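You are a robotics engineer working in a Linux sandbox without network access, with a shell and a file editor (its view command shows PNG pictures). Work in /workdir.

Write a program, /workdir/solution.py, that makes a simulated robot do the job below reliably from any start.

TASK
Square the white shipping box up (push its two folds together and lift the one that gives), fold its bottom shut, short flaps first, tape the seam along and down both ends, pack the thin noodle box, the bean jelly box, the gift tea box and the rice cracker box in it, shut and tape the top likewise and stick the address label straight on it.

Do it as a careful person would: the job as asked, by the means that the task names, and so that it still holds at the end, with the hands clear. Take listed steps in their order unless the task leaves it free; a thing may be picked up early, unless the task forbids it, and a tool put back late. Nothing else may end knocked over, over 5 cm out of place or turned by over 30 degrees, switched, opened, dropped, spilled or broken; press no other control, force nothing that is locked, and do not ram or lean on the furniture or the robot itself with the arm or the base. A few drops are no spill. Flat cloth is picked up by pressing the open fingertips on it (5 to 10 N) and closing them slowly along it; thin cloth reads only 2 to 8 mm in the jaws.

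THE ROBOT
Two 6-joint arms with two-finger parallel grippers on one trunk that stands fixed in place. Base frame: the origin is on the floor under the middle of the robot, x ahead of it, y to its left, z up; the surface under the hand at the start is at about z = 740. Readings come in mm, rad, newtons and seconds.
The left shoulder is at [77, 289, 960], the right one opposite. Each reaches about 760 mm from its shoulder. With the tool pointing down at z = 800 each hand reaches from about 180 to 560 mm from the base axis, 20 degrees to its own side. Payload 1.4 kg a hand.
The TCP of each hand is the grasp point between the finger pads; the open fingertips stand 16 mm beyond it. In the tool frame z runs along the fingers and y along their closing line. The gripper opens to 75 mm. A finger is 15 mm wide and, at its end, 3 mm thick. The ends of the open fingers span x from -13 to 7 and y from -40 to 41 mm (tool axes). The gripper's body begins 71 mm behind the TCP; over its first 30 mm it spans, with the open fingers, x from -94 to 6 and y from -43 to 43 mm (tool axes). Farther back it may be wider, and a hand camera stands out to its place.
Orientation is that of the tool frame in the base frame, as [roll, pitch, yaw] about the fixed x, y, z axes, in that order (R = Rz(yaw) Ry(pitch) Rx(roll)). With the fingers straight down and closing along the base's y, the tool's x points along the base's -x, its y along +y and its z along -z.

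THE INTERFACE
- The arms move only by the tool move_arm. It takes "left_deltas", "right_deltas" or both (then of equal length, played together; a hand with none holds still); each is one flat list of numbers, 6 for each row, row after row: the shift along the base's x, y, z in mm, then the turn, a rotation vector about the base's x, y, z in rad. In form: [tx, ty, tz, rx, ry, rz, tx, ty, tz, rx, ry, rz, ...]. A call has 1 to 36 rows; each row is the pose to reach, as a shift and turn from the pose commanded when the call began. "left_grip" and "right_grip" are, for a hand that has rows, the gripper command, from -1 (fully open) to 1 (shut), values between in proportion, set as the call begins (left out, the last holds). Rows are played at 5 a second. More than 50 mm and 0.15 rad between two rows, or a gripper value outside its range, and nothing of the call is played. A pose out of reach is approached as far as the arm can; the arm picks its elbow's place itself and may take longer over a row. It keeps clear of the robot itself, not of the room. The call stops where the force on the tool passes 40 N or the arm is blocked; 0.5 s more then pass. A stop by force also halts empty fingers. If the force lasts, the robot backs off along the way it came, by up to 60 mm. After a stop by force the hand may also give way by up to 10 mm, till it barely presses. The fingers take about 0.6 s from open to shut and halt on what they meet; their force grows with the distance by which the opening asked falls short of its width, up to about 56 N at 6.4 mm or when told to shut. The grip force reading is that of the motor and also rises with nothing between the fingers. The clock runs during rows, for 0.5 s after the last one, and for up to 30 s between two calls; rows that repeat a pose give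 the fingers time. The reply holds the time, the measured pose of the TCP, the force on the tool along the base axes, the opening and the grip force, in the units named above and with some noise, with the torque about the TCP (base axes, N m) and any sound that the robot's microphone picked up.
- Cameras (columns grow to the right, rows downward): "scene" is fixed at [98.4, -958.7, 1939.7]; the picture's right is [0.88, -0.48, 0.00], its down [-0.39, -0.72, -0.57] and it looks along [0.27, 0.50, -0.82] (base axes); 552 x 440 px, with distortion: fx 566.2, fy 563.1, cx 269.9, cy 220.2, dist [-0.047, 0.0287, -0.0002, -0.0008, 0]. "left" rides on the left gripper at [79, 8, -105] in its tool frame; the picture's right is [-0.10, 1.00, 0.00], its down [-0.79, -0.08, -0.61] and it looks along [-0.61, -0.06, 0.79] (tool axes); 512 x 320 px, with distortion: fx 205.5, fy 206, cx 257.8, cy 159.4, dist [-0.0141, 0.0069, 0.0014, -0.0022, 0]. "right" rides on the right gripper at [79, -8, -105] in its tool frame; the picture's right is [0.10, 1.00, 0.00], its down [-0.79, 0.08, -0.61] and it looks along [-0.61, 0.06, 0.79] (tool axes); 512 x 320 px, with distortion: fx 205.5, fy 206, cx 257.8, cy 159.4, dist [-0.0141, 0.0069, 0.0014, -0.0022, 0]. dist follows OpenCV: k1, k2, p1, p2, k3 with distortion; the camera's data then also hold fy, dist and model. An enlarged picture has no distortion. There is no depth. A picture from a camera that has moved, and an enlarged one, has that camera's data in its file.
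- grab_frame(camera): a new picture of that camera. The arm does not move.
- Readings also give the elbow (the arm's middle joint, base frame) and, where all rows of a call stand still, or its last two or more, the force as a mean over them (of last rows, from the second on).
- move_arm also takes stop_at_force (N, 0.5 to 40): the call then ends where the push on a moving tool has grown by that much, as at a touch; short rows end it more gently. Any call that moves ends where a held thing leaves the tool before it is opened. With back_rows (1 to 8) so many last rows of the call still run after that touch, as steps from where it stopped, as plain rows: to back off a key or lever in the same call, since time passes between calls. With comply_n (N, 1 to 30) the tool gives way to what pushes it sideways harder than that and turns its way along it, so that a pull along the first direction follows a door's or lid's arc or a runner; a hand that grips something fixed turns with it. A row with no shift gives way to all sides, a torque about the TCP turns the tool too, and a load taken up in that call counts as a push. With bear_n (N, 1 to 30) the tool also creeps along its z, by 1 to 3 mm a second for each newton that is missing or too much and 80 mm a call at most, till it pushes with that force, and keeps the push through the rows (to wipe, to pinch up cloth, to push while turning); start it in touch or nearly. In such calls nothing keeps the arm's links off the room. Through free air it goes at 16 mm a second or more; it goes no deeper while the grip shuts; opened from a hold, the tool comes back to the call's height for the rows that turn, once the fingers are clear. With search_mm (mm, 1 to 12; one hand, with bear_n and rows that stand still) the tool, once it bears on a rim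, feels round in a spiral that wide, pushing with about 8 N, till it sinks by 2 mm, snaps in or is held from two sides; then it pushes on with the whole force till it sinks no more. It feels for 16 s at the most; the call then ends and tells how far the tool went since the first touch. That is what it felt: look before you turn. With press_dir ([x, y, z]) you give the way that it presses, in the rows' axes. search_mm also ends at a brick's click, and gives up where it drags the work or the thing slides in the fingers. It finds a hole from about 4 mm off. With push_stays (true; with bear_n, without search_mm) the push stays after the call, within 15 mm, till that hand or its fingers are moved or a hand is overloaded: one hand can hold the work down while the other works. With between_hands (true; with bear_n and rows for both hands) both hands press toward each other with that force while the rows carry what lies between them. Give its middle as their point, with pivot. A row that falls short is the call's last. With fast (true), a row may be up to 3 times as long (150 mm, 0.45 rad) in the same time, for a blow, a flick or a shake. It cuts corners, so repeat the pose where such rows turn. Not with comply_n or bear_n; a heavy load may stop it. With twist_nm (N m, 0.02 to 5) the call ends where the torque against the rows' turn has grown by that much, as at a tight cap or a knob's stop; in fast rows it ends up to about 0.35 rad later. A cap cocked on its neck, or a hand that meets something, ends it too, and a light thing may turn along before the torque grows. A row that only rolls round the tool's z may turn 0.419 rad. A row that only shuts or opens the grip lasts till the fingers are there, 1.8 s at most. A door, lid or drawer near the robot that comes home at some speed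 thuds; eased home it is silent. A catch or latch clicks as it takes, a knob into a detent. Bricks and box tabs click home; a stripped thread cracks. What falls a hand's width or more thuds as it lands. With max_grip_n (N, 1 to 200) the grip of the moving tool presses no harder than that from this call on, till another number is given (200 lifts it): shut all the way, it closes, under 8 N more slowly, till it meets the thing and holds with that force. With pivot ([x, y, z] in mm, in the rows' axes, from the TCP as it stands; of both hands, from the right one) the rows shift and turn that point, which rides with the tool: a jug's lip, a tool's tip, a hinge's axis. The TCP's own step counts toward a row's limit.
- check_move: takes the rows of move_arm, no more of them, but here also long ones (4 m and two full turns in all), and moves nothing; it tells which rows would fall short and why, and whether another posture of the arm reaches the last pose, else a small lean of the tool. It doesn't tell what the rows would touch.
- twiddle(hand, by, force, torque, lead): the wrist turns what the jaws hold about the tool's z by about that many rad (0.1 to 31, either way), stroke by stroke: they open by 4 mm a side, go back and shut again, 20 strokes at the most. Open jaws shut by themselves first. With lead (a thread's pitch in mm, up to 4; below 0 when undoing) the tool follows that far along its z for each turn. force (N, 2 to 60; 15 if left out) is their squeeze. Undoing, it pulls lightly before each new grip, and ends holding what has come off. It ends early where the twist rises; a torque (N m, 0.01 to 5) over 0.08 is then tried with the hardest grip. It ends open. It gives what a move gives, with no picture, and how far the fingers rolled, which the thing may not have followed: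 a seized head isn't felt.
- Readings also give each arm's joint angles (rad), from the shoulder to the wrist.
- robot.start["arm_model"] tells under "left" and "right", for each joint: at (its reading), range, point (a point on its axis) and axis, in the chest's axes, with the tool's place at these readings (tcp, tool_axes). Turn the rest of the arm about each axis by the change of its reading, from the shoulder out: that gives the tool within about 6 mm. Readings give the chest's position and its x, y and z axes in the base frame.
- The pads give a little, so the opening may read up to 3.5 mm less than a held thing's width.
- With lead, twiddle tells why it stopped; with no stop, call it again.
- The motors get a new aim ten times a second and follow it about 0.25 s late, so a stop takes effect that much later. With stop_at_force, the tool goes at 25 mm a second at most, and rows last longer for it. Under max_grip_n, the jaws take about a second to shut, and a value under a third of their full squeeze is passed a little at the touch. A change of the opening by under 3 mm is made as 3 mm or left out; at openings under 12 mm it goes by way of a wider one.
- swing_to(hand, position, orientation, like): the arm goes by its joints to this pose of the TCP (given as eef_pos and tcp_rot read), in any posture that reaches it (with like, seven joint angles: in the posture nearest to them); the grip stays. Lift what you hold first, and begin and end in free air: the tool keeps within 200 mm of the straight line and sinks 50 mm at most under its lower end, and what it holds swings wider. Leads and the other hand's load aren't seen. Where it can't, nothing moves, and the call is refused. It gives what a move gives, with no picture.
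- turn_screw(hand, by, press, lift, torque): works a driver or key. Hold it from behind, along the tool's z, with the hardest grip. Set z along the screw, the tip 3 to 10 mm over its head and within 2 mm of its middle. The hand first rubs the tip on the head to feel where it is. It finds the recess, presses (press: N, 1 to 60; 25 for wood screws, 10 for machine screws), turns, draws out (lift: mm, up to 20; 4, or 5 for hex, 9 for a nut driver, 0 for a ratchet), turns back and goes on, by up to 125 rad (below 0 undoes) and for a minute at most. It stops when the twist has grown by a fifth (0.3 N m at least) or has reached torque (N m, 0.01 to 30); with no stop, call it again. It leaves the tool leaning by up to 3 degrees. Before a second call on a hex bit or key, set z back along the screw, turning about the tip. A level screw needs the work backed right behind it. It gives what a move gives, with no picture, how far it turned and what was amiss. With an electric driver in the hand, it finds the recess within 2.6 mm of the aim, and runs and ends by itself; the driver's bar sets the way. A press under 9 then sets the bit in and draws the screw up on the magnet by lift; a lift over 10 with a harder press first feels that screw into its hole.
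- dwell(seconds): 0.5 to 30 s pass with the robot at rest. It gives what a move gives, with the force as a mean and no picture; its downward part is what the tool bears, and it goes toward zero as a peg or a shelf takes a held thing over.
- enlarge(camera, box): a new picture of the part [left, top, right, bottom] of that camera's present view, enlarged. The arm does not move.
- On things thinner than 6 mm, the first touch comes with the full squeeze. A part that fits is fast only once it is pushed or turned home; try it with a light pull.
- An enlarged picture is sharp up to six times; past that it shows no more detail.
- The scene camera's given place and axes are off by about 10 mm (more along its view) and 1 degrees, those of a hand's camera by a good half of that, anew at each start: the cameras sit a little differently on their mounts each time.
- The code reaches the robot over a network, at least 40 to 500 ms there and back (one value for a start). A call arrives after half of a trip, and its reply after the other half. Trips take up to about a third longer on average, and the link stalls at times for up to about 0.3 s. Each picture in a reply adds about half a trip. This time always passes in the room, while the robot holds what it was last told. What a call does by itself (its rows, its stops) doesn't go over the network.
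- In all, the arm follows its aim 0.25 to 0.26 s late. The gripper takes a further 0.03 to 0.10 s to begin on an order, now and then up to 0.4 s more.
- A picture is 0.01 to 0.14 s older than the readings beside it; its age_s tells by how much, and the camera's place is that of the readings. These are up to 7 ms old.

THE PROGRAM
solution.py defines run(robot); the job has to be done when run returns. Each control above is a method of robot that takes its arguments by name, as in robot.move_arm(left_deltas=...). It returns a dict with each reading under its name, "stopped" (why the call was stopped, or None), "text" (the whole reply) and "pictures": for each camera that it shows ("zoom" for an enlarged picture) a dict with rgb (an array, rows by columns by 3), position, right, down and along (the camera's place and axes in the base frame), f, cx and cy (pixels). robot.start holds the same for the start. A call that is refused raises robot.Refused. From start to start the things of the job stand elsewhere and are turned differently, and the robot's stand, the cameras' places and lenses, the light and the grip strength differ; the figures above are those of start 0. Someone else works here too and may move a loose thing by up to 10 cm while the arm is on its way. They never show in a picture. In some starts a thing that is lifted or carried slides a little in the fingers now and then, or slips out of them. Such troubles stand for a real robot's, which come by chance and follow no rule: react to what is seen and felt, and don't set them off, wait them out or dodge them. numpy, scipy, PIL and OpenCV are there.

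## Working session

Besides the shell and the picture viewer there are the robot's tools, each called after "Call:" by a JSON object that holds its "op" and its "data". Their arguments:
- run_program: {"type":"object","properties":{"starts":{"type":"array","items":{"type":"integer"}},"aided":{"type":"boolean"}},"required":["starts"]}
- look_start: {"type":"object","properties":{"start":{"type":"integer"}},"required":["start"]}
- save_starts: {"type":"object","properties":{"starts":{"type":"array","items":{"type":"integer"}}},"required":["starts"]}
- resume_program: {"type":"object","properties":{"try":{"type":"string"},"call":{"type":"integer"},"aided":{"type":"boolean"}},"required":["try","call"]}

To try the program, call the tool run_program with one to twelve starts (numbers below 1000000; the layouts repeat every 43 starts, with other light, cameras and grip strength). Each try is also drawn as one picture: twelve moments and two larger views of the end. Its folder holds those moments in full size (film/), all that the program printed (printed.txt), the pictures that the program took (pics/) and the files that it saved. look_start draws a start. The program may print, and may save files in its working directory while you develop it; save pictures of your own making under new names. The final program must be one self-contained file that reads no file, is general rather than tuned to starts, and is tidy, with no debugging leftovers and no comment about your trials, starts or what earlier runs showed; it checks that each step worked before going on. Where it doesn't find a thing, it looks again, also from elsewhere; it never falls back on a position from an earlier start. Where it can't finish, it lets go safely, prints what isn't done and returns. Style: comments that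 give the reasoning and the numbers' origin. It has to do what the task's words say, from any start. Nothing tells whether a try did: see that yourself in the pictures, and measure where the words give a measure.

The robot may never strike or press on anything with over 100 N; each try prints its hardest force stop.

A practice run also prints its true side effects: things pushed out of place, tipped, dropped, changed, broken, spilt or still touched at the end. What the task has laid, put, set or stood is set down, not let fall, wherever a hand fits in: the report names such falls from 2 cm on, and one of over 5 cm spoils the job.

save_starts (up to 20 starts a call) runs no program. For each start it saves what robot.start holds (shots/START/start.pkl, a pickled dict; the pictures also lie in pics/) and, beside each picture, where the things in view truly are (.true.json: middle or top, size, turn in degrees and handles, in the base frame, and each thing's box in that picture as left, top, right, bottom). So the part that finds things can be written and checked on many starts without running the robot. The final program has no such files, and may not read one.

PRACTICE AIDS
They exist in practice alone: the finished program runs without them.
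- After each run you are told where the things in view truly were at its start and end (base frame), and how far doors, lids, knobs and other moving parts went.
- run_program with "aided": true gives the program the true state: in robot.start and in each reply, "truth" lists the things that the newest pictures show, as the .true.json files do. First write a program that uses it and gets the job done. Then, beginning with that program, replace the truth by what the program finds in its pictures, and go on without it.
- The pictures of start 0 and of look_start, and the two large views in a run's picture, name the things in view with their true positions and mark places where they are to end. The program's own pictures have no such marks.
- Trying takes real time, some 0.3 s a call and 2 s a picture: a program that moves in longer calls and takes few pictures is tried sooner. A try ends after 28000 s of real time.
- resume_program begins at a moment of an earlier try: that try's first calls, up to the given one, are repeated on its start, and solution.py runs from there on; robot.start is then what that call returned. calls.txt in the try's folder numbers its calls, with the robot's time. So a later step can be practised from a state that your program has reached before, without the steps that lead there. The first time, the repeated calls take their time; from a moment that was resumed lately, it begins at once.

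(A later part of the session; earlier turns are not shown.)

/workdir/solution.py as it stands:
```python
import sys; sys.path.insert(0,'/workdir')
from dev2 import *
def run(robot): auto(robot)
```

View /workdir/v/a.png

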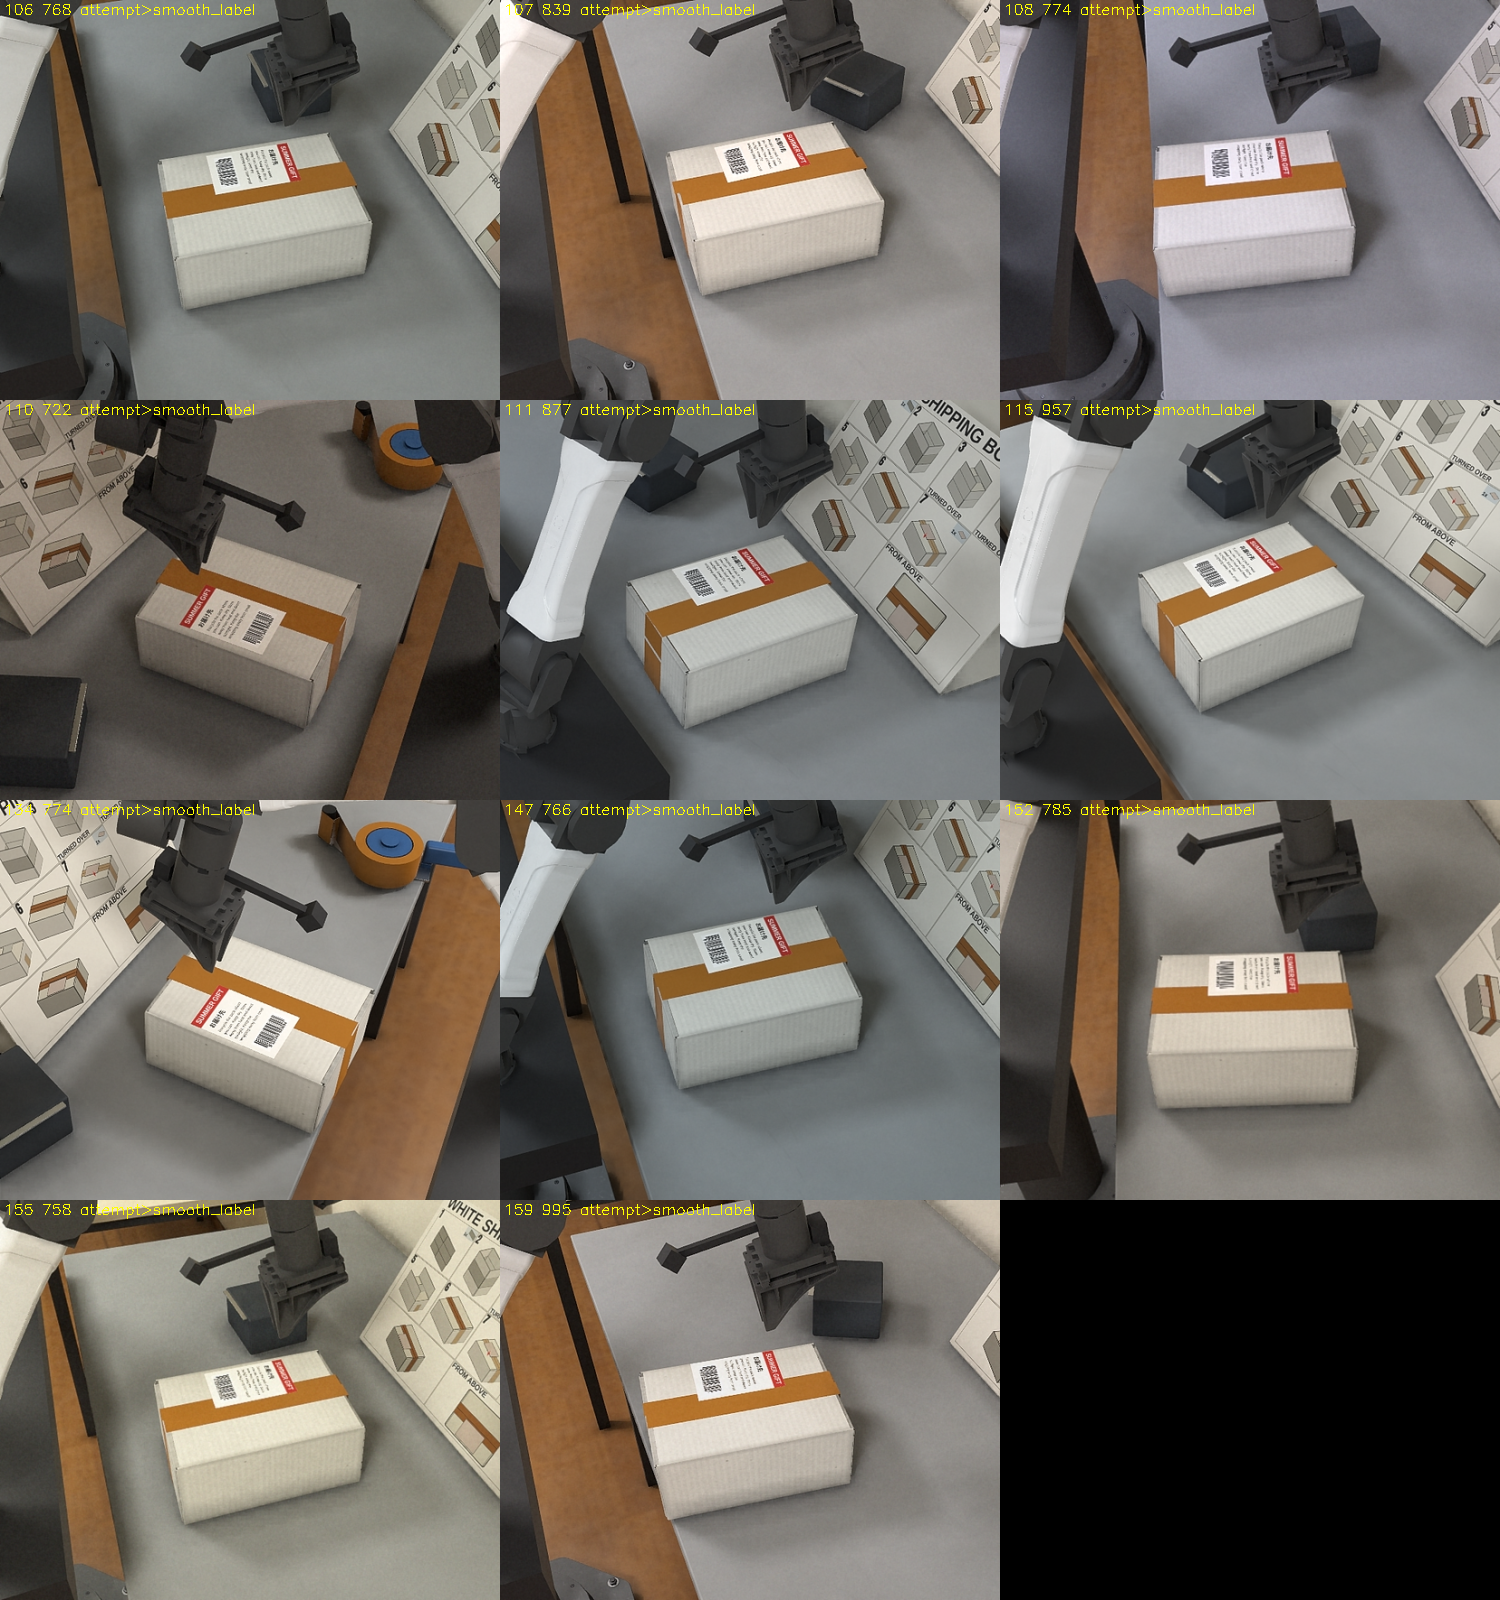

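```bash
cd /workdir; rm -rf src_099; cp -r src src_099; python3 build.py; cat build.py; wc solution.py; python3 -m pyflakes solution.py 2>&1 | head; grep -n "#dev\|self.note\|self.save\|pickle\|open(" solution.py; head -40 solution.py; sed -n '/^class View/,/^class Block/p' solution.py | head -420
```

```text
"""src/*.py -> one self-contained file"""
import re,sys
head='''"""Squares, folds, tapes, packs and labels a shipping box with two soft arms and their hand cameras.

The arms are first calibrated on the flat carton, whose outline is known; after that everything is found by fitting
its edges to the pictures. Forces come from commanding the soft joints past the contact by a computed amount.
Units are mm, degrees and newtons unless a comment says otherwise. The things' sizes were measured in pictures of them.
"""
'''
out=[head]
for m in ('core','vision','survey','steps1','steps2','steps3'):
    L=[l for l in open(f'/workdir/src/{m}.py') if not l.rstrip().endswith('#dev') and not re.match(r'from (core|vision|survey|steps\d) import',l)]
    out.append(''.join(L).strip('\n')+'\n')
open(sys.argv[1] if len(sys.argv)>1 else '/workdir/solution.py','w').write(out[0]+'\n\n'.join(out[1:]))
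  2178  15268 117694 solution.py
python3.13: No module named pyflakes
1308:    def crack_open(self, height):
1357:            hands = self.crack_open(height)
"""Squares, folds, tapes, packs and labels a shipping box with two soft arms and their hand cameras.

The arms are first calibrated on the flat carton, whose outline is known; after that everything is found by fitting
its edges to the pictures. Forces come from commanding the soft joints past the contact by a computed amount.
Units are mm, degrees and newtons unless a comment says otherwise. The things' sizes were measured in pictures of them.
"""
import re
from itertools import cycle, product

import cv2
import numpy as np
from scipy.ndimage import gaussian_filter, map_coordinates
from scipy.optimize import least_squares
from scipy.spatial.transform import Rotation

HANDS = ('left', 'right')
X, Y, Z = np.eye(3)
TABLE = 740.0
TIP = 16.0                      # the fingertips stand this far beyond the TCP


class Trouble(Exception):
    """A step did not work and cannot be mended."""


def vec(*a):
    return np.array(a, float)


def unit(v):
    v = np.asarray(v, float)
    return v / np.linalg.norm(v)


def cross(a, b):
    return np.array([a[1] * b[2] - a[2] * b[1], a[2] * b[0] - a[0] * b[2], a[0] * b[1] - a[1] * b[0]])


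def sind(a):
    return np.sin(np.radians(a))
class View:
    """A hand camera's picture without its distortion, and where it was truly taken."""

    def __init__(self, picture, hand, arms, joints, gaps):
        self.hand, self.arms, self.joints, self.gaps = hand, arms, joints, gaps
        self.focus, self.centre = vec(picture['f'], picture.get('fy', picture['f'])), vec(picture['cx'], picture['cy'])
        lens = np.array([[self.focus[0], 0, self.centre[0]], [0, self.focus[1], self.centre[1]], [0, 0, 1]])
        flat = lambda image: cv2.undistort(image.astype(np.float32), lens, np.array(picture.get('dist', np.zeros(5)), float))
        self.covered = flat(np.ones(picture['rgb'].shape[:2])) > 0.99
        rgb = cv2.GaussianBlur(flat(picture['rgb']), (0, 0), 0.7)
        grey = rgb[(rgb.min(2) > 0.7 * rgb.max(2)) & (rgb.min(2) > 70)].sum(0) + 1      # table, card and walls
        self.rgb = (rgb * grey.mean() / grey).astype(np.float32)
        p, R = arms[hand].chain(joints[hand])[:2]
        axes = Rotation.from_matrix(np.c_[picture['right'], picture['down'], picture['along']]).as_matrix()
        self.mount = R.T @ (picture['position'] - p), R.T @ axes
        self.sag = arms[hand].sag(joints[hand])
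        self.images = {}
        self.update()

    def image(self, channel):
        if channel not in self.images:
            self.images[channel] = np.float32(channel(self.rgb))
        return self.images[channel]

    def camera(self, error):
        p, R = self.arms[self.hand].true_pose(self.joints[self.hand], error, self.sag)
        return p + R @ (self.mount[0] + self.mount[1] @ error[11:14]), R @ self.mount[1] @ expm(error[14:17])

    def update(self):
        """Takes over the arms' present calibration, and masks out what the robot hides."""
        self.place, self.axes = self.camera(self.arms[self.hand].error)
        hidden = np.uint8(~self.covered)
        for h, arm in self.arms.items():
            for part in arm.parts(self.joints[h], self.gaps[h])[:3 if h == self.hand else None]:
                rim = (part[:, None, :3] + (part[:, 3:, None] + 5) * np.vstack([self.axes.T, -self.axes.T])).reshape(-1, 3)
                rim = rim[(rim - self.place) @ self.axes[:, 2] > 15]
                if len(rim) > 2:
                    cv2.fillConvexPoly(hidden, cv2.convexHull(np.int32(self.project(rim).clip(-4000, 4000))), 1)
        hidden[[0, -1]] = hidden[:, [0, -1]] = 1
        self.clear = cv2.dilate(hidden, np.ones((5, 5))) == 0

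    def project(self, points, camera=None):
        place, axes = camera or (self.place, self.axes)
        local = (points - place) @ axes
        return local[..., :2] / np.maximum(local[..., 2:], 1) * self.focus + self.centre

    def on_level(self, pixels, height):
        """The points at this height that these pixels show."""
        rays = np.c_[(pixels - self.centre) / self.focus, np.ones(len(pixels))] @ self.axes.T
        return self.place + rays * (height - self.place[2]) / np.minimum(rays[:, 2:], -1e-3)

    def index(self, pixels):
        rows, columns = self.clear.shape
        return np.clip(pixels[..., 1] + 0.5, 0, rows - 1).astype(int), np.clip(pixels[..., 0] + 0.5, 0, columns - 1).astype(int)

    def detail(self, p):
        """How well the view shows the surroundings of a place on the table."""
        points = p + np.array([(a, b, 0) for a in (-50, 0, 50) for b in (-50, 0, 50)])
        sight = p - self.place
        shown = self.clear[self.index(self.project(points))].mean() * (sight @ self.axes[:, 2] > 30)
        return shown ** 2 * abs(sight[2]) / np.linalg.norm(sight) ** 3

    def sample(self, channel, points):
        """The channel's value at these points; nan where the view does not show them."""
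        at = self.index(self.project(points))
        return np.where(self.clear[at], self.image(channel)[at], np.nan)

    def edge_distances(self, channel):
        """For each of 16 directions, the distance (px) to the nearest edge that rises that way."""
        dx, dy = (cv2.Sobel(cv2.GaussianBlur(self.image(channel), (0, 0), 0.7), cv2.CV_32F, *d) for d in ((1, 0), (0, 1)))
        edges = (cv2.Canny(np.int16(1000 * dx), np.int16(1000 * dy), 130, 200, L2gradient=True) > 0) & self.clear
        angle = np.degrees(np.arctan2(dy, dx))
        return np.array([cv2.distanceTransform(np.uint8(~(edges & (np.abs(wrap(angle - 22.5 * k)) < 20))), cv2.DIST_L2, 3)
                         for k in range(16)]).clip(0, 99)

    def outline(self, points, along, inward, faces):
        """Where a shape's edge points lie in the picture, their normals there, and which of them can be seen."""
        pixels = self.project(points)
        step = self.project(points + along) - pixels
        length = np.linalg.norm(step, axis=-1, keepdims=True) + 1e-9
        normal = step[..., ::-1] * [-1, 1] / length
        normal *= np.where(((self.project(points + inward) - pixels) * normal).sum(-1, keepdims=True) < 0, -1, 1)
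        sight = self.place - points
        a, b = ((sight * face).sum(-1) > 0 for face in faces)
        seen = (a ^ b) & (sight @ self.axes[:, 2] < -25) & self.clear[self.index(pixels)]
        return pixels, normal, seen

    def edges_near(self, shape, pose, reach):
        """The strongest edge within `reach` px of each of the shape's points: which points, where, normals, strengths, how many are in view."""
        pixels, normal, seen = self.outline(*shape.at(pose))
        steps = np.arange(-reach - 1, reach + 1.01, 0.5)
        lines = pixels[:, None] + steps[:, None] * normal[:, None]
        beside = normal[:, None, ::-1] * [1.5, -1.5]
        image = self.image(shape.channel)
        profile = sum(map_coordinates(image, np.moveaxis(lines + k * beside, 2, 0)[::-1], order=1, mode='nearest') for k in (-1, 0, 1)) / 3
        rise = (profile[:, 2:] - profile[:, :-2]) * self.clear[self.index(lines[:, 1:-1])]
        peak = (rise[:, 1:-1] >= rise[:, :-2]) & (rise[:, 1:-1] > rise[:, 2:])
        best = np.argmax(peak * rise[:, 1:-1] * np.exp(-(steps[2:-2] / reach) ** 2), 1) + 1
        a, b, c = (rise[np.arange(len(best)), best + k] for k in (-1, 0, 1))
        offset = steps[best + 1] + 0.25 * np.clip((a - c) / np.minimum(a - 2 * b + c, -1e-9), -2, 2)
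        found = np.flatnonzero(seen & (b > 0.025) & (b >= np.maximum(a, c)))
        return found, (pixels + offset[:, None] * normal)[found], normal[found], b[found], seen.sum()


class Shape:
    """A thing's edges as points in its own frame, whose origin lies `floor` mm over the table.

    An edge is (start, end, normal of one face, normal of the other, direction into the thing). It is seen where
    just one of the faces looks at the camera, and there the channel rises into the thing."""
    wide_shears = (0,)
    sunk = 0                    # how far off its height may seem to be (mm)

    def __init__(self, channel, edges, step, leans=1, floor=0.0):
        self.channel, self.leans, self.floor, rows = channel, leans, floor, []
        for a, b, *directions in np.array(edges, float):
            n = max(1, round(np.linalg.norm(b - a) / step))
            rows += [(a + (b - a) * (k + 0.5) / n, unit(b - a), *directions) for k in range(n)]
        self.rows = np.array(rows).transpose(1, 0, 2)

    def at(self, pose):
        """pose: x, y, yaw and, if given, shear, height, roll and pitch (mm, degrees)."""
        x, y, yaw, shear, height, roll, pitch = np.r_[pose, np.zeros(7 - len(pose))]
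        frame = np.eye(3)
        frame[[0, self.leans], self.leans] = sind(shear), cosd(shear)
        frame = turn(Z, yaw) @ turn(X, roll) @ turn(Y, pitch) @ frame
        points, along, inward = self.rows[[0, 1, 4]] @ frame.T
        return points + vec(x, y, TABLE + self.floor + height), along, inward, self.rows[2:4] @ np.linalg.inv(frame)


def cuboid(size, foot=(0, 0, 0)):
    """The edges of a cuboid whose underside's middle is at `foot`."""
    half, edges = vec(*size) / 2, []
    middle = vec(*foot) + half * Z
    for along, first, second in ((X, Y, Z), (Y, Z, X), (Z, X, Y)):
        for a in (first, -first):
            for b in (second, -second):
                edges.append((middle + (a + b - along) * half, middle + (a + b + along) * half, a, b, -(a + b)))
    return edges


def border(*corners):
    """The edges of a level patch along these corners, which go round it counterclockwise."""
    corners = np.array(corners, float)
    return [(a, b, Z, -Z, unit(cross(Z, b - a))) for a, b in zip(corners, corners[1:])]


def search(shape, views, places, yaws, slack=5.0, shears=(0,)):
    """The poses of the grid that lay the shape's edges on those of the pictures best, within `slack` px; the best first."""
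    places = np.c_[places, np.zeros(len(places))]
    turns = [(yaw, shear) for yaw in yaws for shear in shears]
    scores = np.zeros((len(turns), len(places)))
    for view in views:
        distances = view.edge_distances(shape.channel)
        for score, turned in zip(scores, turns):
            points, *rest = shape.at((0, 0, *turned))
            pixels, normal, seen = view.outline(points + places[:, None], *rest)
            direction = np.rint(np.arctan2(normal[..., 1], normal[..., 0]) * 8 / np.pi).astype(int) % 16
            match = np.maximum(1 - (distances[(direction, *view.index(pixels))] / slack) ** 2, 0)
            score += (seen * (match - 0.3)).sum(1)              # 0.3: what a wrong pose finds by chance
    best = []
    for k in np.argsort(-scores, axis=None)[:400]:
        pose = np.r_[places[k % len(places), :2], turns[k // len(places)]]
        if len(best) < 4 and all(np.abs(pose - other).max() > 17 for other in best):
            best.append(pose)
    return best


def grid(centre, reach, step):
    steps = np.arange(-(reach // step), reach // step + 1) * step
    return np.array([(centre[0] + a, centre[1] + b) for a in steps for b in steps if np.hypot(a, b) <= reach + step / 2])


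class Match:
    """A shape's pose, refined on the pictures. spread: how far each of the pose's numbers may plausibly be off."""

    def __init__(self, shape, views, pose, spread=(15, 15, 8), reaches=(7, 4, 2.5)):
        self.shape, self.views = shape, views
        free = np.flatnonzero(spread)
        start = np.r_[pose, np.zeros(7 - len(pose))]
        scale = np.eye(7)[free] * np.array(spread)[free, None]
        x = np.zeros(len(free))
        for reach in reaches:
            self.edges = [view.edges_near(shape, start + x @ scale, reach) for view in views]
            x = least_squares(lambda x: np.r_[self.misses(start + x @ scale), x], x, loss='cauchy', f_scale=reach / 3.5, max_nfev=12).x
        self.pose = start + x @ scale
        hit = np.abs(self.misses(self.pose)) < 1.2
        self.hits, self.seen = int(hit.sum()), sum(e[4] for e in self.edges)
        self.share = self.hits / max(self.seen, 1)
        self.score = hit @ np.minimum(np.concatenate([e[3] for e in self.edges]) / 0.07, 1) - 0.3 * self.seen      # shadows have soft edges

    def misses(self, pose, cameras=None):
        points = self.shape.at(pose)[0]
        return np.concatenate([((view.project(points[found], cameras and cameras[k]) - pixels) * normal).sum(1)
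                               for k, (view, (found, pixels, normal, *_)) in enumerate(zip(self.views, self.edges))])


def best_match(shape, views, poses, **options):
    return max((Match(shape, views, pose, **options) for pose in poses), key=lambda match: match.score)


def shows(match, hits, share):
    """Whether at least so many edge points, and that share of those in view, were found."""
    return match is not None and match.hits >= hits and match.share >= share


def nearby(shape, views, guess, good, shears=(0,)):
    """The shape within 30 mm and 9 degrees of the guess, if that share of its edges is found there."""
    poses = search(shape, views, grid(guess, 30, 6), guess[2] + np.arange(-9, 10, 3), 4, shears)
    match = best_match(shape, views, poses, spread=(15, 15, 8, max(shears), shape.sunk))
    return match if shows(match, 20, good) else None


def around(shape, views, guess, good, shears=(0,), reach=170):
    """The shape near the guess, or else as far from it as a push or a slip may have taken it."""
    wide = lambda: search(shape, views, grid(guess, reach, 6 + reach / 40), guess[2] + np.arange(-45, 46, 5), 6, shape.wide_shears)
    return nearby(shape, views, guess, good, shears) or best_match(shape, views, wide(), spread=(15, 15, 8, max(shears)))


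def locate(shape, views, height, yaws, channel=None, reach=45, allowed=lambda p: True):
    """Finds a coloured thing anywhere on the table: patches of its colour tell where to try its shape."""
    spots = []
    for view in views:
        strong = np.uint8((view.image(channel or shape.channel) > 0.2) & view.clear)
        _, _, stats, middles = cv2.connectedComponentsWithStats(cv2.morphologyEx(strong, cv2.MORPH_CLOSE, np.ones((5, 5))))
        for p, area in zip(view.on_level(middles[1:], TABLE + height), stats[1:, cv2.CC_STAT_AREA]):
            if 15 < area < 25000 and 170 < p[0] < 820 and -900 < p[1] < 500 and allowed(p):
                spots.append(p)
    spots, matches = np.array(spots), []
    while len(spots) and len(matches) < 4:
        near = np.linalg.norm(spots - spots[:, None], axis=2) < 35
        group = near[near.sum(1).argmax()]
        p, spots = spots[group].mean(0), spots[~group]
        close = sorted(views, key=lambda view: -view.detail(p))[:4]
        matches.append(best_match(shape, close, search(shape, close, grid(p, reach, 7), yaws, slack=4)))
    return max((m for m in matches if allowed(m.pose)), key=lambda m: m.score, default=None)


def flat_carton():
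    """The flaps of the flat carton's upper layer; the origin lies under the middle of the lower layer's long wall."""
    edges = []
    for left, right, end in ((-117, 47, 133), (53, 287, 137)):
        at = lambda along, across: (along, across, np.interp(along, [-120, 50], [7.5, 13.5]))
        edges += border(at(right, 56), at(right, end), at(left, end), at(left, 56))
        edges += border(at(left, -56), at(left, -end), at(right, -end), at(right, -56))
    return Shape(white, edges, 12)


def panel(middle, a, b, normal):
    """The edges of a rectangle that reaches by a and by b either way from its middle, seen from one side only."""
    return [(middle + side - along, middle + side + along, normal, 0 * Z, -unit(side)) for side, along in ((a, b), (-a, b), (b, a), (-b, a))]


class Carton(Shape):
    """The opened carton as white panels between dark slots and creases.

    axis: the way the tube runs; flaps: at which of its ends (-1, 1) the flaps still stand out;
    lids: whether the other ends are shut, rather than left out of the shape."""

    def __init__(self, axis, flaps, lids=True):
        across = Y + Z - axis
        low, high = (137 if end in flaps else 52.3 for end in (-1, 1))
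        self.size = 247 * X + 177 * across + (low + high) * axis
        middle, edges = self.size[2] / 2 * Z + (low - high) / 2 * axis, []
        for out, along, far, half, hinge in ((X, across, 123.5, 88.5, 47), (across, X, 88.5, 123.5, 50.5)):
            for n in (out, -out):
                edges += panel(middle + far * n, (half - 1) * along, (hinge - 1) * axis, n)
                for end in flaps:
                    edges += panel(middle + far * n + end * (hinge + 43.5) * axis, (half - 6.5) * along, 42.5 * axis, n)
        for end in {-1, 1} - set(flaps) if lids else ():
            edges += panel(middle + end * 52.3 * axis, 117 * X, 87 * across, end * axis)
        self.shears = (-12, 0, 12) if len(flaps) == 2 else (0,)
        super().__init__(white, edges, 16, leans=int(across.argmax()))


class Item(Shape):
    """One of the goods, upright or on its side, lying `floor` mm over the table."""
    sunk = 4                    # to a camera this close, the arm's error in height is several px

    def __init__(self, name, on_side=False, floor=0.0):
        (length, width, height), channel = GOODS[name]
        self.size = (length, height, width) if on_side else (length, width, height)
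        super().__init__(channel, cuboid(self.size), 8, floor=floor)


FLAT = flat_carton()
TUBE, STANDING, BOTTOM_UP = Carton(Y, (-1, 1)), Carton(Z, (-1, 1)), Carton(Z, (-1,))
LYING, OPEN, SHUT = Carton(Y, (-1,)), Carton(Z, (1,)), Carton(Z, ())
WALLS = {BOTTOM_UP: Carton(Z, (-1,), False), SHUT: Carton(Z, (), False)}        # for a carton with half-folded flaps
TUBE.wide_shears = (0, 20, 40, 60)                      # it may have sunk back toward flat
# The gun's blue handle and hub; its x points from the handle to the roller.
GUN = Shape(BLUE, cuboid((128, 22, 32), (-89.5, -18, 13))
            + border(*[(37.5 + 36.5 * cosd(a), 9 + 36.5 * sind(a), 55) for a in range(0, 361, 18)]), 10)
# The white of the label on its feeder; its x points to the red band, which takes the last 14 of its 114 mm.
LABEL = Shape(white, border((43, -38, 75), (43, 38, 75), (-57, 38, 75), (-57, -38, 75), (43, -38, 75)), 8)
# That band on the shut carton, in the label's frame; and by itself, drooping by 45 degrees from the hand that holds the label.
BAND = Shape(RED, panel(50 * X, 7 * X, 38 * Y, Z), 4, floor=SHUT.size[2])
HANGING_BAND = Shape(RED, panel(0 * X, 7 * unit(X - Z), 38 * Y, X + Z), 4, floor=SHUT.size[2] + 22)
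GOODS = {'thin noodle box': ((140, 48, 28), BLUE), 'bean jelly box': ((130, 40, 30), PURPLE),
         'gift tea box': ((100, 52, 40), GREEN), 'rice cracker box': ((90, 54, 40), BROWN)}

# What the makers' figures allow an arm's errors to be (see Arm.error).
ERRORS = np.r_[np.radians([1, 1, 1, 3, 3, 3, 0.7, 1.2]), 4, 3, 2, 5, 5, 7, np.radians([0.5, 0.5, 0.5])]
UNCALIBRATED = dict(spread=(30, 30, 10, 0, 15, 4, 4), reaches=(14, 9, 5, 2.5))


def calibrate(arms, views, guess):
    """Finds both arms' errors, and the flat carton's pose, from views of it. Returns the pose and the views that agree."""
    matches = []
    for view in views:          # at first each view finds the carton by itself, with all six freedoms
        poses = search(FLAT, [view], grid(guess, 90, 12), guess[2] + np.arange(-15, 16, 5), slack=9)
        matches.append(best_match(FLAT, [view], poses[:2], **UNCALIBRATED))
    matches = [m for m in matches if m.share > 0.7 and m.hits > 30]
    if not matches:
        return guess, []
    x = np.r_[np.zeros(34), np.median([m.pose[:3] for m in matches], 0)]
    errors = lambda x: dict(zip(HANDS, x[:34].reshape(2, 17) * ERRORS))

    def misses(x):
        error = errors(x)
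        return np.concatenate([m.misses(x[34:], [m.views[0].camera(error[m.views[0].hand])]) for m in matches])

    for scale in (6, 1.5, 0.8):
        # A view's points err together, so three px count as one standard deviation.
        robust = lambda r: np.sign(r) * scale * np.sqrt(np.log1p((r / scale) ** 2))
        x = least_squares(lambda x: np.r_[robust(misses(x)) / 2, x[:34]], x, max_nfev=12).x
        for h in HANDS:
            arms[h].error = errors(x)[h]
        for view in views:
            view.update()
        matches = [Match(FLAT, [view], x[34:], spread=(1, 1, 0.3), reaches=(scale + 2,)) for view in views]
        matches = [m for m in matches if m.share > 0.6 and m.hits > 15]
        if not matches:
            break
    return x[34:], [m.views[0] for m in matches]


def table_edge(views, flat):
    """The x of the table's near edge, which runs along y: nearer than that, the views show the brown floor."""
    xs = np.arange(120, flat[0], 3.0)
    points = np.array([[(x, y, TABLE) for y in range(-600, 200, 20)] for x in xs])
    brown = np.concatenate([view.sample(BROWN, points) for view in views], 1)
    share = (brown > 0.15).sum(1) / (np.isfinite(brown).sum(1) + 1)
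    return xs[share > 0.25].max(initial=xs[0])


# ---------------------------------------------------------------- the job

# Joint angles (degrees) at which a hand is out of the other's way and its camera shows the working place.
WATCH = {'left': (-15, -20, 95, 70, 70, -45), 'right': (-55, 10, 85, 70, 45, -100)}
# Postures, all 120 mm or more over the table, that turn every joint widely and between them show the whole table.
TOUR = {'left': [(-65, 5, 115, 45, 40, -100), (10, 25, 145, -60, 55, -80), (10, 10, 115, -10, 45, -85), (5, -20, 150, 10, 90, -45),
                 (40, 0, 125, 40, 130, -100), (25, 20, 95, 55, 120, -70), (10, 50, 25, 70, 85, -60), (10, 50, 60, 70, 50, -20),
                 (10, 5, 135, 15, 35, 70), (10, 15, 120, 70, 70, 15), (-50, 30, 105, 75, 55, -35), (5, 20, 110, 75, 40, -95)],
        'right': [(-35, 15, 160, -65, 70, -70), (-35, 0, 160, -50, 55, -70), (-15, 45, 80, 40, 145, -90), (-15, 15, 100, 60, 130, -95),
                  (50, 20, 120, 70, 110, -15), (55, 35, 100, 35, 145, -100), (50, -5, 150, -10, 135, 90), (30, 35, 75, 75, 105, 90),
                  (-50, 20, 130, 75, 45, 65), (-30, 30, 100, 65, 50, 95), (-20, 15, 130, 65, 35, -55), (-45, 45, 70, 60, 35, -95)]}

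# Further postures from which to look for a thing that the hands at rest do not see; the last shows all of the gun's side of the table.
ASIDE = {'left': [(10, -15, 85, 65, 100, -50), (10, 25, 60, 70, 70, -20)],
         'right': [(-25, -10, 75, 65, 80, -85), (-45, 30, 50, 70, 100, 0), (-60, 0, 90, 65, 110, -40)]}


class Block:
```

Call:
{"op": "run_program", "data": {"starts": [31,32,33,34,35,36,37,38,39,40,41,42], "aided": false}}

```text
start 31: the program ran to its end; ended at 1474 s after 725 calls; force stops 0; side effects: none; picture: runs/100_start31/film.png
truly, at the start (base frame, mm): white shipping box middle [446.0, -148.0, 742.0], turned -101.0 degrees; thin noodle box middle [346.0, 189.0, 754.0], turned -174.0 degrees; white shipping box inside top [402.0, -139.0, 828.0], turned -101.0 degrees; bean jelly box middle [394.0, 21.0, 755.0], turned -5.0 degrees; gift tea box middle [295.0, 104.0, 760.0], turned -1.0 degrees; rice cracker box middle [302.0, 296.0, 760.0], turned 161.0 degrees; address label middle [480.0, 167.0, 815.0], turned -85.0 degrees; white shipping box front bottom flap middle [354.0, -129.0, 742.0], turned to 0.0 degrees (shut 90.0, open 0.0); white shipping box left bottom flap middle [364.0, -96.0, 749.0], turned to 0.0 degrees (shut 90.0, open 0.0); white shipping box back bottom flap middle [320.0, -296.0, 752.0], turned to 0.0 degrees (shut 90.0, open 0.0); white shipping box left wall middle [452.0, -113.0, 749.0], turned to 2.0 degrees (shut 90.0, open 0.0); white shipping box right bottom flap middle [317.0, -331.0, 745.0], turned to -0.0 degrees (shut 90.0, open 0.0); white shipping box back wall middle [413.0, -314.0, 752.0], turned to 178.0 degrees (shut 90.0, open 0.0); label feeder middle [505.0, 169.0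, 777.0], turned -85.0 degrees; white shipping box right wall middle [406.0, -349.0, 745.0], turned to 2.0 degrees (shut 90.0, open 0.0); white shipping box left top flap middle [541.0, -131.0, 749.0], turned to 0.0 degrees (shut 90.0, open 0.0)
truly, at the end (base frame, mm): white shipping box middle [400.0, -318.0, 792.0], turned 177.0 degrees; address label middle [406.0, -188.0, 845.0], turned -92.0 degrees; blue tape gun middle [401.0, -531.0, 769.0], turned 20.0 degrees; white shipping box front top flap middle [403.0, -275.0, 843.0], turned to 90.1 degrees (shut 90.0, open 0.0); white shipping box right top flap middle [325.0, -226.0, 839.0], turned to 89.9 degrees (shut 90.0, open 0.0); white shipping box front bottom flap middle [403.0, -275.0, 742.0], turned to 90.0 degrees (shut 90.0, open 0.0); white shipping box right wall middle [282.0, -225.0, 792.0], turned to 89.2 degrees (shut 90.0, open 0.0); white shipping box back top flap middle [405.0, -187.0, 843.0], turned to 90.1 degrees (shut 90.0, open 0.0); label feeder middle [506.0, 169.0, 777.0], turned -85.0 degrees
truly, parts that move: white shipping box front bottom flap turns from 90 (shut) to 0 (open) degrees: 0 at the start, -0.3 to 90.3 on the way, 90 at the end; white shipping box left bottom flap turns from 90 (shut) to 0 (open) degrees: 0 at the start, 0 to 107.2 on the way, 89.7 at the end; white shipping box back bottom flap turns from 90 (shut) to 0 (open) degrees: 0 at the start, 0 to 90.3 on the way, 90 at the end; white shipping box left wall turns from 90 (shut) to 0 (open) degrees: 2 at the start, 2 to 135 on the way, 89.2 at the end; white shipping box right bottom flap turns from 90 (shut) to 0 (open) degrees: -0 at the start, -0.2 to 98 on the way, 89.7 at the end; white shipping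 box back wall turns from 90 (shut) to 0 (open) degrees: 178 at the start, 45 to 178 on the way, 90.8 at the end; white shipping box right wall turns from 90 (shut) to 0 (open) degrees: 2 at the start, 2 to 135 on the way, 89.2 at the end; white shipping box left top flap turns from 90 (shut) to 0 (open) degrees: 0 at the start, 0 to 103.8 on the way, 89.9 at the end

start 32: the program ran to its end; ended at 1354 s after 476 calls; force stops 0; side effects: none; picture: runs/100_start32/film.png
truly, at the start (base frame, mm): thin noodle box middle [593.0, 88.0, 754.0], turned 178.0 degrees; white shipping box inside top [340.0, -302.0, 828.0], turned -77.0 degrees; bean jelly box middle [354.0, -91.0, 755.0], turned -7.0 degrees; gift tea box middle [356.0, 0.0, 760.0], turned 4.0 degrees; rice cracker box middle [417.0, 161.0, 760.0], turned -101.0 degrees; address label middle [552.0, -61.0, 815.0], turned -128.0 degrees; white shipping box left bottom flap middle [288.0, -278.0, 749.0], turned to 0.0 degrees (shut 90.0, open 0.0); white shipping box left wall middle [376.0, -258.0, 749.0], turned to 2.0 degrees (shut 90.0, open 0.0); white shipping box front bottom flap middle [292.0, -313.0, 742.0], turned to 0.0 degrees (shut 90.0, open 0.0); white shipping box left top flap middle [464.0, -238.0, 749.0], turned to 0.0 degrees (shut 90.0, open 0.0); white shipping box front top flap middle [475.0, -272.0, 742.0], turned to 0.0 degrees (shut 90.0, open 0.0); white shipping box back bottom flap middle [330.0, -479.0, 752.0], turned to 0.0 degrees (shut 90.0, open 0.0); white shipping box back wall middle [422.0, -458.0, 752.0], turned to 178.0 degrees (shut 90.0, open 0.0); white shipping box right bottom flap middle [342.0, -512.0, 745.0], turned to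 -0.0 degrees (shut 90.0, open 0.0); white shipping box back top flap middle [513.0, -437.0, 752.0], turned to 0.0 degrees (shut 90.0, open 0.0); white shipping box right top flap middle [517.0, -472.0, 745.0], turned to -0.0 degrees (shut 90.0, open 0.0)
truly, at the end (base frame, mm): white shipping box middle [422.0, -289.0, 742.0], turned -90.0 degrees; thin noodle box middle [593.0, 88.0, 754.0], turned 178.0 degrees; white shipping box inside top [377.0, -288.0, 828.0], turned -90.0 degrees; bean jelly box middle [354.0, -91.0, 755.0], turned -7.0 degrees; gift tea box middle [356.0, 0.0, 760.0], turned 4.0 degrees; rice cracker box middle [417.0, 161.0, 760.0], turned -101.0 degrees; address label middle [552.0, -61.0, 815.0], turned -128.0 degrees; white shipping box right bottom flap middle [332.0, -493.0, 745.0], turned to -0.0 degrees (shut 90.0, open 0.0); white shipping box back bottom flap middle [328.0, -458.0, 752.0], turned to 0.0 degrees (shut 90.0, open 0.0); white shipping box right wall middle [422.0, -494.0, 745.0], turned to 2.0 degrees (shut 90.0, open 0.0); white shipping box back wall middle [422.0, -458.0, 752.0], turned to 178.0 degrees (shut 90.0, open 0.0); white shipping box right top flap middle [512.0, -494.0, 745.0], turned to -0.0 degrees (shut 90.0, open 0.0); white shipping box back top flap middle [516.0, -458.0, 752.0], turned to 0.0 degrees (shut 90.0, open 0.0); blue tape gun middle [249.0, -740.0, 769.0], turned -5.0 degrees; white shipping box front bottom flap middle [328.0, -288.0, 742.0], turned to 0.0 degrees (shut 90.0, open 0.0); box leaflet middle [707.0, -527.0, 873.0], turned -86.0 degrees
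truly, parts that move: white shipping box left bottom flap turns from 90 (shut) to 0 (open) degrees: 0 at the start, 0 to 0 on the way, 0 at the end; white shipping box left wall turns from 90 (shut) to 0 (open) degrees: 2 at the start, 2 to 2 on the way, 2 at the end; white shipping box front bottom flap turns from 90 (shut) to 0 (open) degrees: 0 at the start, 0 to 0 on the way, 0 at the end; white shipping box left top flap turns from 90 (shut) to 0 (open) degrees: 0 at the start, 0 to 0 on the way, 0 at the end; white shipping box front top flap turns from 90 (shut) to 0 (open) degrees: 0 at the start, 0 to 0 on the way, 0 at the end; white shipping box back bottom flap turns from 90 (shut) to 0 (open) degrees: 0 at the start, 0 to 0 on the way, 0 at the end; white shipping box back wall turns from 90 (shut) to 0 (open) degrees: 178 at the start, 178 to 178 on the way, 178 at the end; white shipping box right bottom flap turns from 90 (shut) to 0 (open) degrees: -0 at the start, -0 to -0 on the way, -0 at the end
Trouble with squaring the box: the flat carton does not slide to the working place
Trouble with squaring the box: the flat carton does not slide to the working place
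Trouble with squaring the box: the flat carton does not slide to the working place
Trouble with squaring the box: the flat carton does not slide to the working place
Not done: squaring the box, standing it up, setting it straight, folding the bottom shut, taping the bottom, turning the box over, packing, setting it straight again, folding the top shut, taping the top, laying the label on, smoothing it down, putting the tape gun back.

start 33: the program ran to its end; ended at 1645 s after 774 calls; force stops 0; side effects: none; picture: runs/100_start33/film.png
truly, at the start (base frame, mm): white shipping box middle [463.0, -241.0, 742.0], turned -94.0 degrees; thin noodle box middle [446.0, 128.0, 754.0], turned -179.0 degrees; white shipping box inside top [419.0, -238.0, 828.0], turned -94.0 degrees; bean jelly box middle [353.0, -55.0, 755.0], turned 2.0 degrees; gift tea box middle [423.0, 272.0, 760.0], turned 75.0 degrees; rice cracker box middle [322.0, 55.0, 760.0], turned 175.0 degrees; address label middle [557.0, 14.0, 815.0], turned -119.0 degrees; white shipping box left bottom flap middle [376.0, -200.0, 749.0], turned to 0.0 degrees (shut 90.0, open 0.0); white shipping box front bottom flap middle [370.0, -235.0, 742.0], turned to 0.0 degrees (shut 90.0, open 0.0); white shipping box left wall middle [466.0, -206.0, 749.0], turned to 2.0 degrees (shut 90.0, open 0.0); white shipping box back bottom flap middle [359.0, -404.0, 752.0], turned to 0.0 degrees (shut 90.0, open 0.0); white shipping box back wall middle [453.0, -411.0, 752.0], turned to 178.0 degrees (shut 90.0, open 0.0); white shipping box right bottom flap middle [361.0, -440.0, 745.0], turned to -0.0 degrees (shut 90.0, open 0.0); white shipping box left top flap middle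 [555.0, -212.0, 749.0], turned to 0.0 degrees (shut 90.0, open 0.0); white shipping box front top flap middle [557.0, -247.0, 742.0], turned to 0.0 degrees (shut 90.0, open 0.0); white shipping box back top flap middle [546.0, -417.0, 752.0], turned to 0.0 degrees (shut 90.0, open 0.0)
truly, at the end (base frame, mm): white shipping box middle [392.0, -366.0, 792.0], turned 175.0 degrees; address label middle [405.0, -237.0, 845.0], turned -95.0 degrees; blue tape gun middle [420.0, -628.0, 769.0], turned 21.0 degrees; white shipping box front top flap middle [396.0, -323.0, 843.0], turned to 90.1 degrees (shut 90.0, open 0.0); white shipping box right top flap middle [321.0, -272.0, 839.0], turned to 89.9 degrees (shut 90.0, open 0.0); white shipping box left top flap middle [478.0, -286.0, 839.0], turned to 89.9 degrees (shut 90.0, open 0.0); white shipping box front bottom flap middle [396.0, -323.0, 742.0], turned to 90.0 degrees (shut 90.0, open 0.0); white shipping box back top flap middle [403.0, -236.0, 843.0], turned to 90.1 degrees (shut 90.0, open 0.0); white shipping box right wall middle [278.0, -268.0, 792.0], turned to 89.7 degrees (shut 90.0, open 0.0); white shipping box left wall middle [521.0, -290.0, 792.0], turned to 89.7 degrees (shut 90.0, open 0.0)
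truly, parts that move: white shipping box left bottom flap turns from 90 (shut) to 0 (open) degrees: 0 at the start, 0 to 98.6 on the way, 89.7 at the end; white shipping box front bottom flap turns from 90 (shut) to 0 (open) degrees: 0 at the start, -0.6 to 90.3 on the way, 90 at the end; white shipping box left wall turns from 90 (shut) to 0 (open) degrees: 2 at the start, 2 to 135 on the way, 89.7 at the end; white shipping box back bottom flap turns from 90 (shut) to 0 (open) degrees: 0 at the start, 0 to 90.3 on the way, 90 at the end; white shipping box back wall turns from 90 (shut) to 0 (open) degrees: 178 at the start, 45 to 178 on the way, 90.3 at the end; white shipping box right bottom flap turns from 90 (shut) to 0 (open) degrees: -0 at the start, -0 to 105.4 on the way, 89.7 at the end; white shipping box left top flap turns from 90 (shut) to 0 (open) degrees: 0 at the start, 0 to 102.5 on the way, 89.9 at the end; white shipping box front top flap turns from 90 (shut) to 0 (open) degrees: 0 at the start, -1 to 90.3 on the way, 90.1 at the end

start 34: the program ran to its end; ended at 1897 s after 839 calls; force stops 0; side effects: none; picture: runs/100_start34/film.png
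truly, at the start (base frame, mm): white shipping box middle [498.0, -125.0, 742.0], turned -93.0 degrees; thin noodle box middle [738.0, 269.0, 754.0], turned -22.0 degrees; white shipping box inside top [454.0, -123.0, 828.0], turned -93.0 degrees; bean jelly box middle [452.0, 105.0, 755.0], turned 175.0 degrees; gift tea box middle [591.0, 267.0, 760.0], turned -56.0 degrees; rice cracker box middle [447.0, 291.0, 760.0], turned 117.0 degrees; address label middle [616.0, 93.0, 815.0], turned -93.0 degrees; white shipping box left bottom flap middle [410.0, -86.0, 749.0], turned to 0.0 degrees (shut 90.0, open 0.0); white shipping box front bottom flap middle [405.0, -121.0, 742.0], turned to 0.0 degrees (shut 90.0, open 0.0); white shipping box back bottom flap middle [396.0, -290.0, 752.0], turned to 0.0 degrees (shut 90.0, open 0.0); white shipping box left wall middle [500.0, -90.0, 749.0], turned to 2.0 degrees (shut 90.0, open 0.0); white shipping box right bottom flap middle [398.0, -325.0, 745.0], turned to -0.0 degrees (shut 90.0, open 0.0); white shipping box back wall middle [489.0, -295.0, 752.0], turned to 178.0 degrees (shut 90.0, open 0.0); white shipping box right wall middle [487.0, -330.0, 745.0], turned to 2.0 degrees (shut 90.0, open 0.0); white shipping box left top flap middle [590.0, -95.0, 749.0], turned to 0.0 degrees (shut 90.0, open 0.0); white shipping box front top flap middle [592.0, -130.0, 742.0], turned to 0.0 degrees (shut 90.0, open 0.0)
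truly, at the end (base frame, mm): white shipping box middle [467.0, -323.0, 792.0], turned 172.0 degrees; address label middle [483.0, -197.0, 845.0], turned -98.0 degrees; blue tape gun middle [560.0, -549.0, 769.0], turned 3.0 degrees; white shipping box front top flap middle [473.0, -281.0, 843.0], turned to 90.1 degrees (shut 90.0, open 0.0); white shipping box right top flap middle [401.0, -226.0, 839.0], turned to 89.9 degrees (shut 90.0, open 0.0); white shipping box right wall middle [358.0, -220.0, 792.0], turned to 89.7 degrees (shut 90.0, open 0.0); white shipping box left top flap middle [557.0, -249.0, 839.0], turned to 89.9 degrees (shut 90.0, open 0.0); white shipping box front bottom flap middle [473.0, -281.0, 742.0], turned to 90.0 degrees (shut 90.0, open 0.0); white shipping box back top flap middle [485.0, -194.0, 843.0], turned to 90.2 degrees (shut 90.0, open 0.0)
truly, parts that move: white shipping box left bottom flap turns from 90 (shut) to 0 (open) degrees: 0 at the start, 0 to 105.3 on the way, 89.7 at the end; white shipping box front bottom flap turns from 90 (shut) to 0 (open) degrees: 0 at the start, -0.5 to 90.3 on the way, 90 at the end; white shipping box back bottom flap turns from 90 (shut) to 0 (open) degrees: 0 at the start, 0 to 90.3 on the way, 90 at the end; white shipping box left wall turns from 90 (shut) to 0 (open) degrees: 2 at the start, 2 to 135 on the way, 89.7 at the end; white shipping box right bottom flap turns from 90 (shut) to 0 (open) degrees: -0 at the start, -0 to 103.8 on the way, 89.7 at the end; white shipping box back wall turns from 90 (shut) to 0 (open) degrees: 178 at the start, 45 to 178 on the way, 90.3 at the end; white shipping box right wall turns from 90 (shut) to 0 (open) degrees: 2 at the start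, 2 to 135 on the way, 89.7 at the end; white shipping box left top flap turns from 90 (shut) to 0 (open) degrees: 0 at the start, -0.6 to 104 on the way, 89.9 at the end
Trouble with packing: stopped in row 5 (right hand): the held thing left the tool; the commanded pose is now the measured one

start 35: the program ran to its end; ended at 1693 s after 772 calls; force stops 0; side effects: none; picture: runs/100_start35/film.png
truly, at the start (base frame, mm): white shipping box middle [462.0, -155.0, 742.0], turned -88.0 degrees; thin noodle box middle [623.0, 326.0, 754.0], turned -152.0 degrees; white shipping box inside top [418.0, -156.0, 828.0], turned -88.0 degrees; bean jelly box middle [485.0, 64.0, 755.0], turned -15.0 degrees; gift tea box middle [492.0, 165.0, 760.0], turned -1.0 degrees; rice cracker box middle [445.0, 290.0, 760.0], turned 165.0 degrees; address label middle [625.0, 156.0, 815.0], turned -111.0 degrees; white shipping box left bottom flap middle [371.0, -123.0, 749.0], turned to 0.0 degrees (shut 90.0, open 0.0); white shipping box front bottom flap middle [369.0, -159.0, 742.0], turned to 0.0 degrees (shut 90.0, open 0.0); white shipping box left wall middle [461.0, -120.0, 749.0], turned to 2.0 degrees (shut 90.0, open 0.0); white shipping box back bottom flap middle [376.0, -328.0, 752.0], turned to 0.0 degrees (shut 90.0, open 0.0); white shipping box left top flap middle [551.0, -116.0, 749.0], turned to 0.0 degrees (shut 90.0, open 0.0); white shipping box front top flap middle [556.0, -151.0, 742.0], turned to 0.0 degrees (shut 90.0, open 0.0); white shipping box back wall middle [470.0, -324.0, 752.0], turned to 178.0 degrees (shut 90.0, open 0.0)
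truly, at the end (base frame, mm): white shipping box middle [426.0, -326.0, 792.0], turned 173.0 degrees; address label middle [440.0, -199.0, 845.0], turned -98.0 degrees; white shipping box front top flap middle [431.0, -284.0, 843.0], turned to 90.1 degrees (shut 90.0, open 0.0); blue tape gun middle [559.0, -514.0, 769.0], turned 8.0 degrees; white shipping box right top flap middle [358.0, -231.0, 839.0], turned to 89.9 degrees (shut 90.0, open 0.0); white shipping box left top flap middle [514.0, -250.0, 839.0], turned to 89.9 degrees (shut 90.0, open 0.0); white shipping box front bottom flap middle [431.0, -284.0, 742.0], turned to 90.0 degrees (shut 90.0, open 0.0); white shipping box right wall middle [315.0, -225.0, 792.0], turned to 89.6 degrees (shut 90.0, open 0.0); white shipping box back top flap middle [441.0, -197.0, 843.0], turned to 90.2 degrees (shut 90.0, open 0.0)
truly, parts that move: white shipping box left bottom flap turns from 90 (shut) to 0 (open) degrees: 0 at the start, 0 to 104.5 on the way, 89.7 at the end; white shipping box front bottom flap turns from 90 (shut) to 0 (open) degrees: 0 at the start, 0 to 90.3 on the way, 90 at the end; white shipping box left wall turns from 90 (shut) to 0 (open) degrees: 2 at the start, 2 to 135 on the way, 89.6 at the end; white shipping box back bottom flap turns from 90 (shut) to 0 (open) degrees: 0 at the start, 0 to 90.3 on the way, 90 at the end; white shipping box left top flap turns from 90 (shut) to 0 (open) degrees: 0 at the start, 0 to 102.9 on the way, 89.9 at the end; white shipping box front top flap turns from 90 (shut) to 0 (open) degrees: 0 at the start, -2 to 90.3 on the way, 90.1 at the end; white shipping box back wall turns from 90 (shut) to 0 (open) degrees: 178 at the start, 45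 to 178 on the way, 90.4 at the end; white shipping box back top flap turns from 90 (shut) to 0 (open) degrees: 0 at the start, -0.3 to 90.3 on the way, 90.2 at the end

start 36: the program ran to its end; ended at 1165 s after 499 calls; force stops 0; side effects: none; picture: runs/100_start36/film.png
truly, at the start (base frame, mm): white shipping box middle [390.0, -215.0, 742.0], turned -90.0 degrees; thin noodle box middle [458.0, 152.0, 754.0], turned -36.0 degrees; white shipping box inside top [345.0, -215.0, 828.0], turned -90.0 degrees; bean jelly box middle [335.0, -30.0, 755.0], turned 2.0 degrees; gift tea box middle [320.0, 48.0, 760.0], turned -2.0 degrees; rice cracker box middle [315.0, 130.0, 760.0], turned 1.0 degrees; address label middle [525.0, 0.0, 815.0], turned -90.0 degrees; white shipping box left bottom flap middle [300.0, -180.0, 749.0], turned to 0.0 degrees (shut 90.0, open 0.0); white shipping box front bottom flap middle [296.0, -215.0, 742.0], turned to 0.0 degrees (shut 90.0, open 0.0); white shipping box left wall middle [390.0, -180.0, 749.0], turned to 2.0 degrees (shut 90.0, open 0.0); white shipping box back bottom flap middle [296.0, -385.0, 752.0], turned to 0.0 degrees (shut 90.0, open 0.0); white shipping box back wall middle [390.0, -385.0, 752.0], turned to 178.0 degrees (shut 90.0, open 0.0); white shipping box left top flap middle [480.0, -180.0, 749.0], turned to 0.0 degrees (shut 90.0, open 0.0); white shipping box front top flap middle [484.0, -215.0, 742.0], turned to 0.0 degrees (shut 90.0, open 0.0); white shipping box right bottom flap middle [300.0, -420.0, 745.0], turned to -0.0 degrees (shut 90.0, open 0.0); white shipping box right wall middle [390.0, -420.0, 745.0], turned to 2.0 degrees (shut 90.0,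 open 0.0)
truly, at the end (base frame, mm): white shipping box middle [424.0, -250.0, 742.0], turned -88.0 degrees; thin noodle box middle [458.0, 152.0, 754.0], turned -36.0 degrees; white shipping box inside top [380.0, -252.0, 828.0], turned -88.0 degrees; bean jelly box middle [335.0, -30.0, 755.0], turned 2.0 degrees; gift tea box middle [320.0, 48.0, 760.0], turned -2.0 degrees; rice cracker box middle [315.0, 130.0, 760.0], turned 1.0 degrees; address label middle [525.0, 0.0, 815.0], turned -90.0 degrees; white shipping box right bottom flap middle [341.0, -458.0, 745.0], turned to -0.0 degrees (shut 90.0, open 0.0); white shipping box back bottom flap middle [336.0, -423.0, 752.0], turned to 0.0 degrees (shut 90.0, open 0.0); white shipping box right wall middle [431.0, -455.0, 745.0], turned to 2.0 degrees (shut 90.0, open 0.0); blue tape gun middle [302.0, -708.0, 769.0], turned 2.0 degrees; white shipping box back wall middle [430.0, -420.0, 752.0], turned to 178.0 degrees (shut 90.0, open 0.0); white shipping box right top flap middle [521.0, -452.0, 745.0], turned to -0.0 degrees (shut 90.0, open 0.0); white shipping box back top flap middle [524.0, -417.0, 752.0], turned to 0.0 degrees (shut 90.0, open 0.0); white shipping box front bottom flap middle [331.0, -253.0, 742.0], turned to 0.0 degrees (shut 90.0, open 0.0); white shipping box left bottom flap middle [333.0, -218.0, 749.0], turned to 0.0 degrees (shut 90.0, open 0.0)
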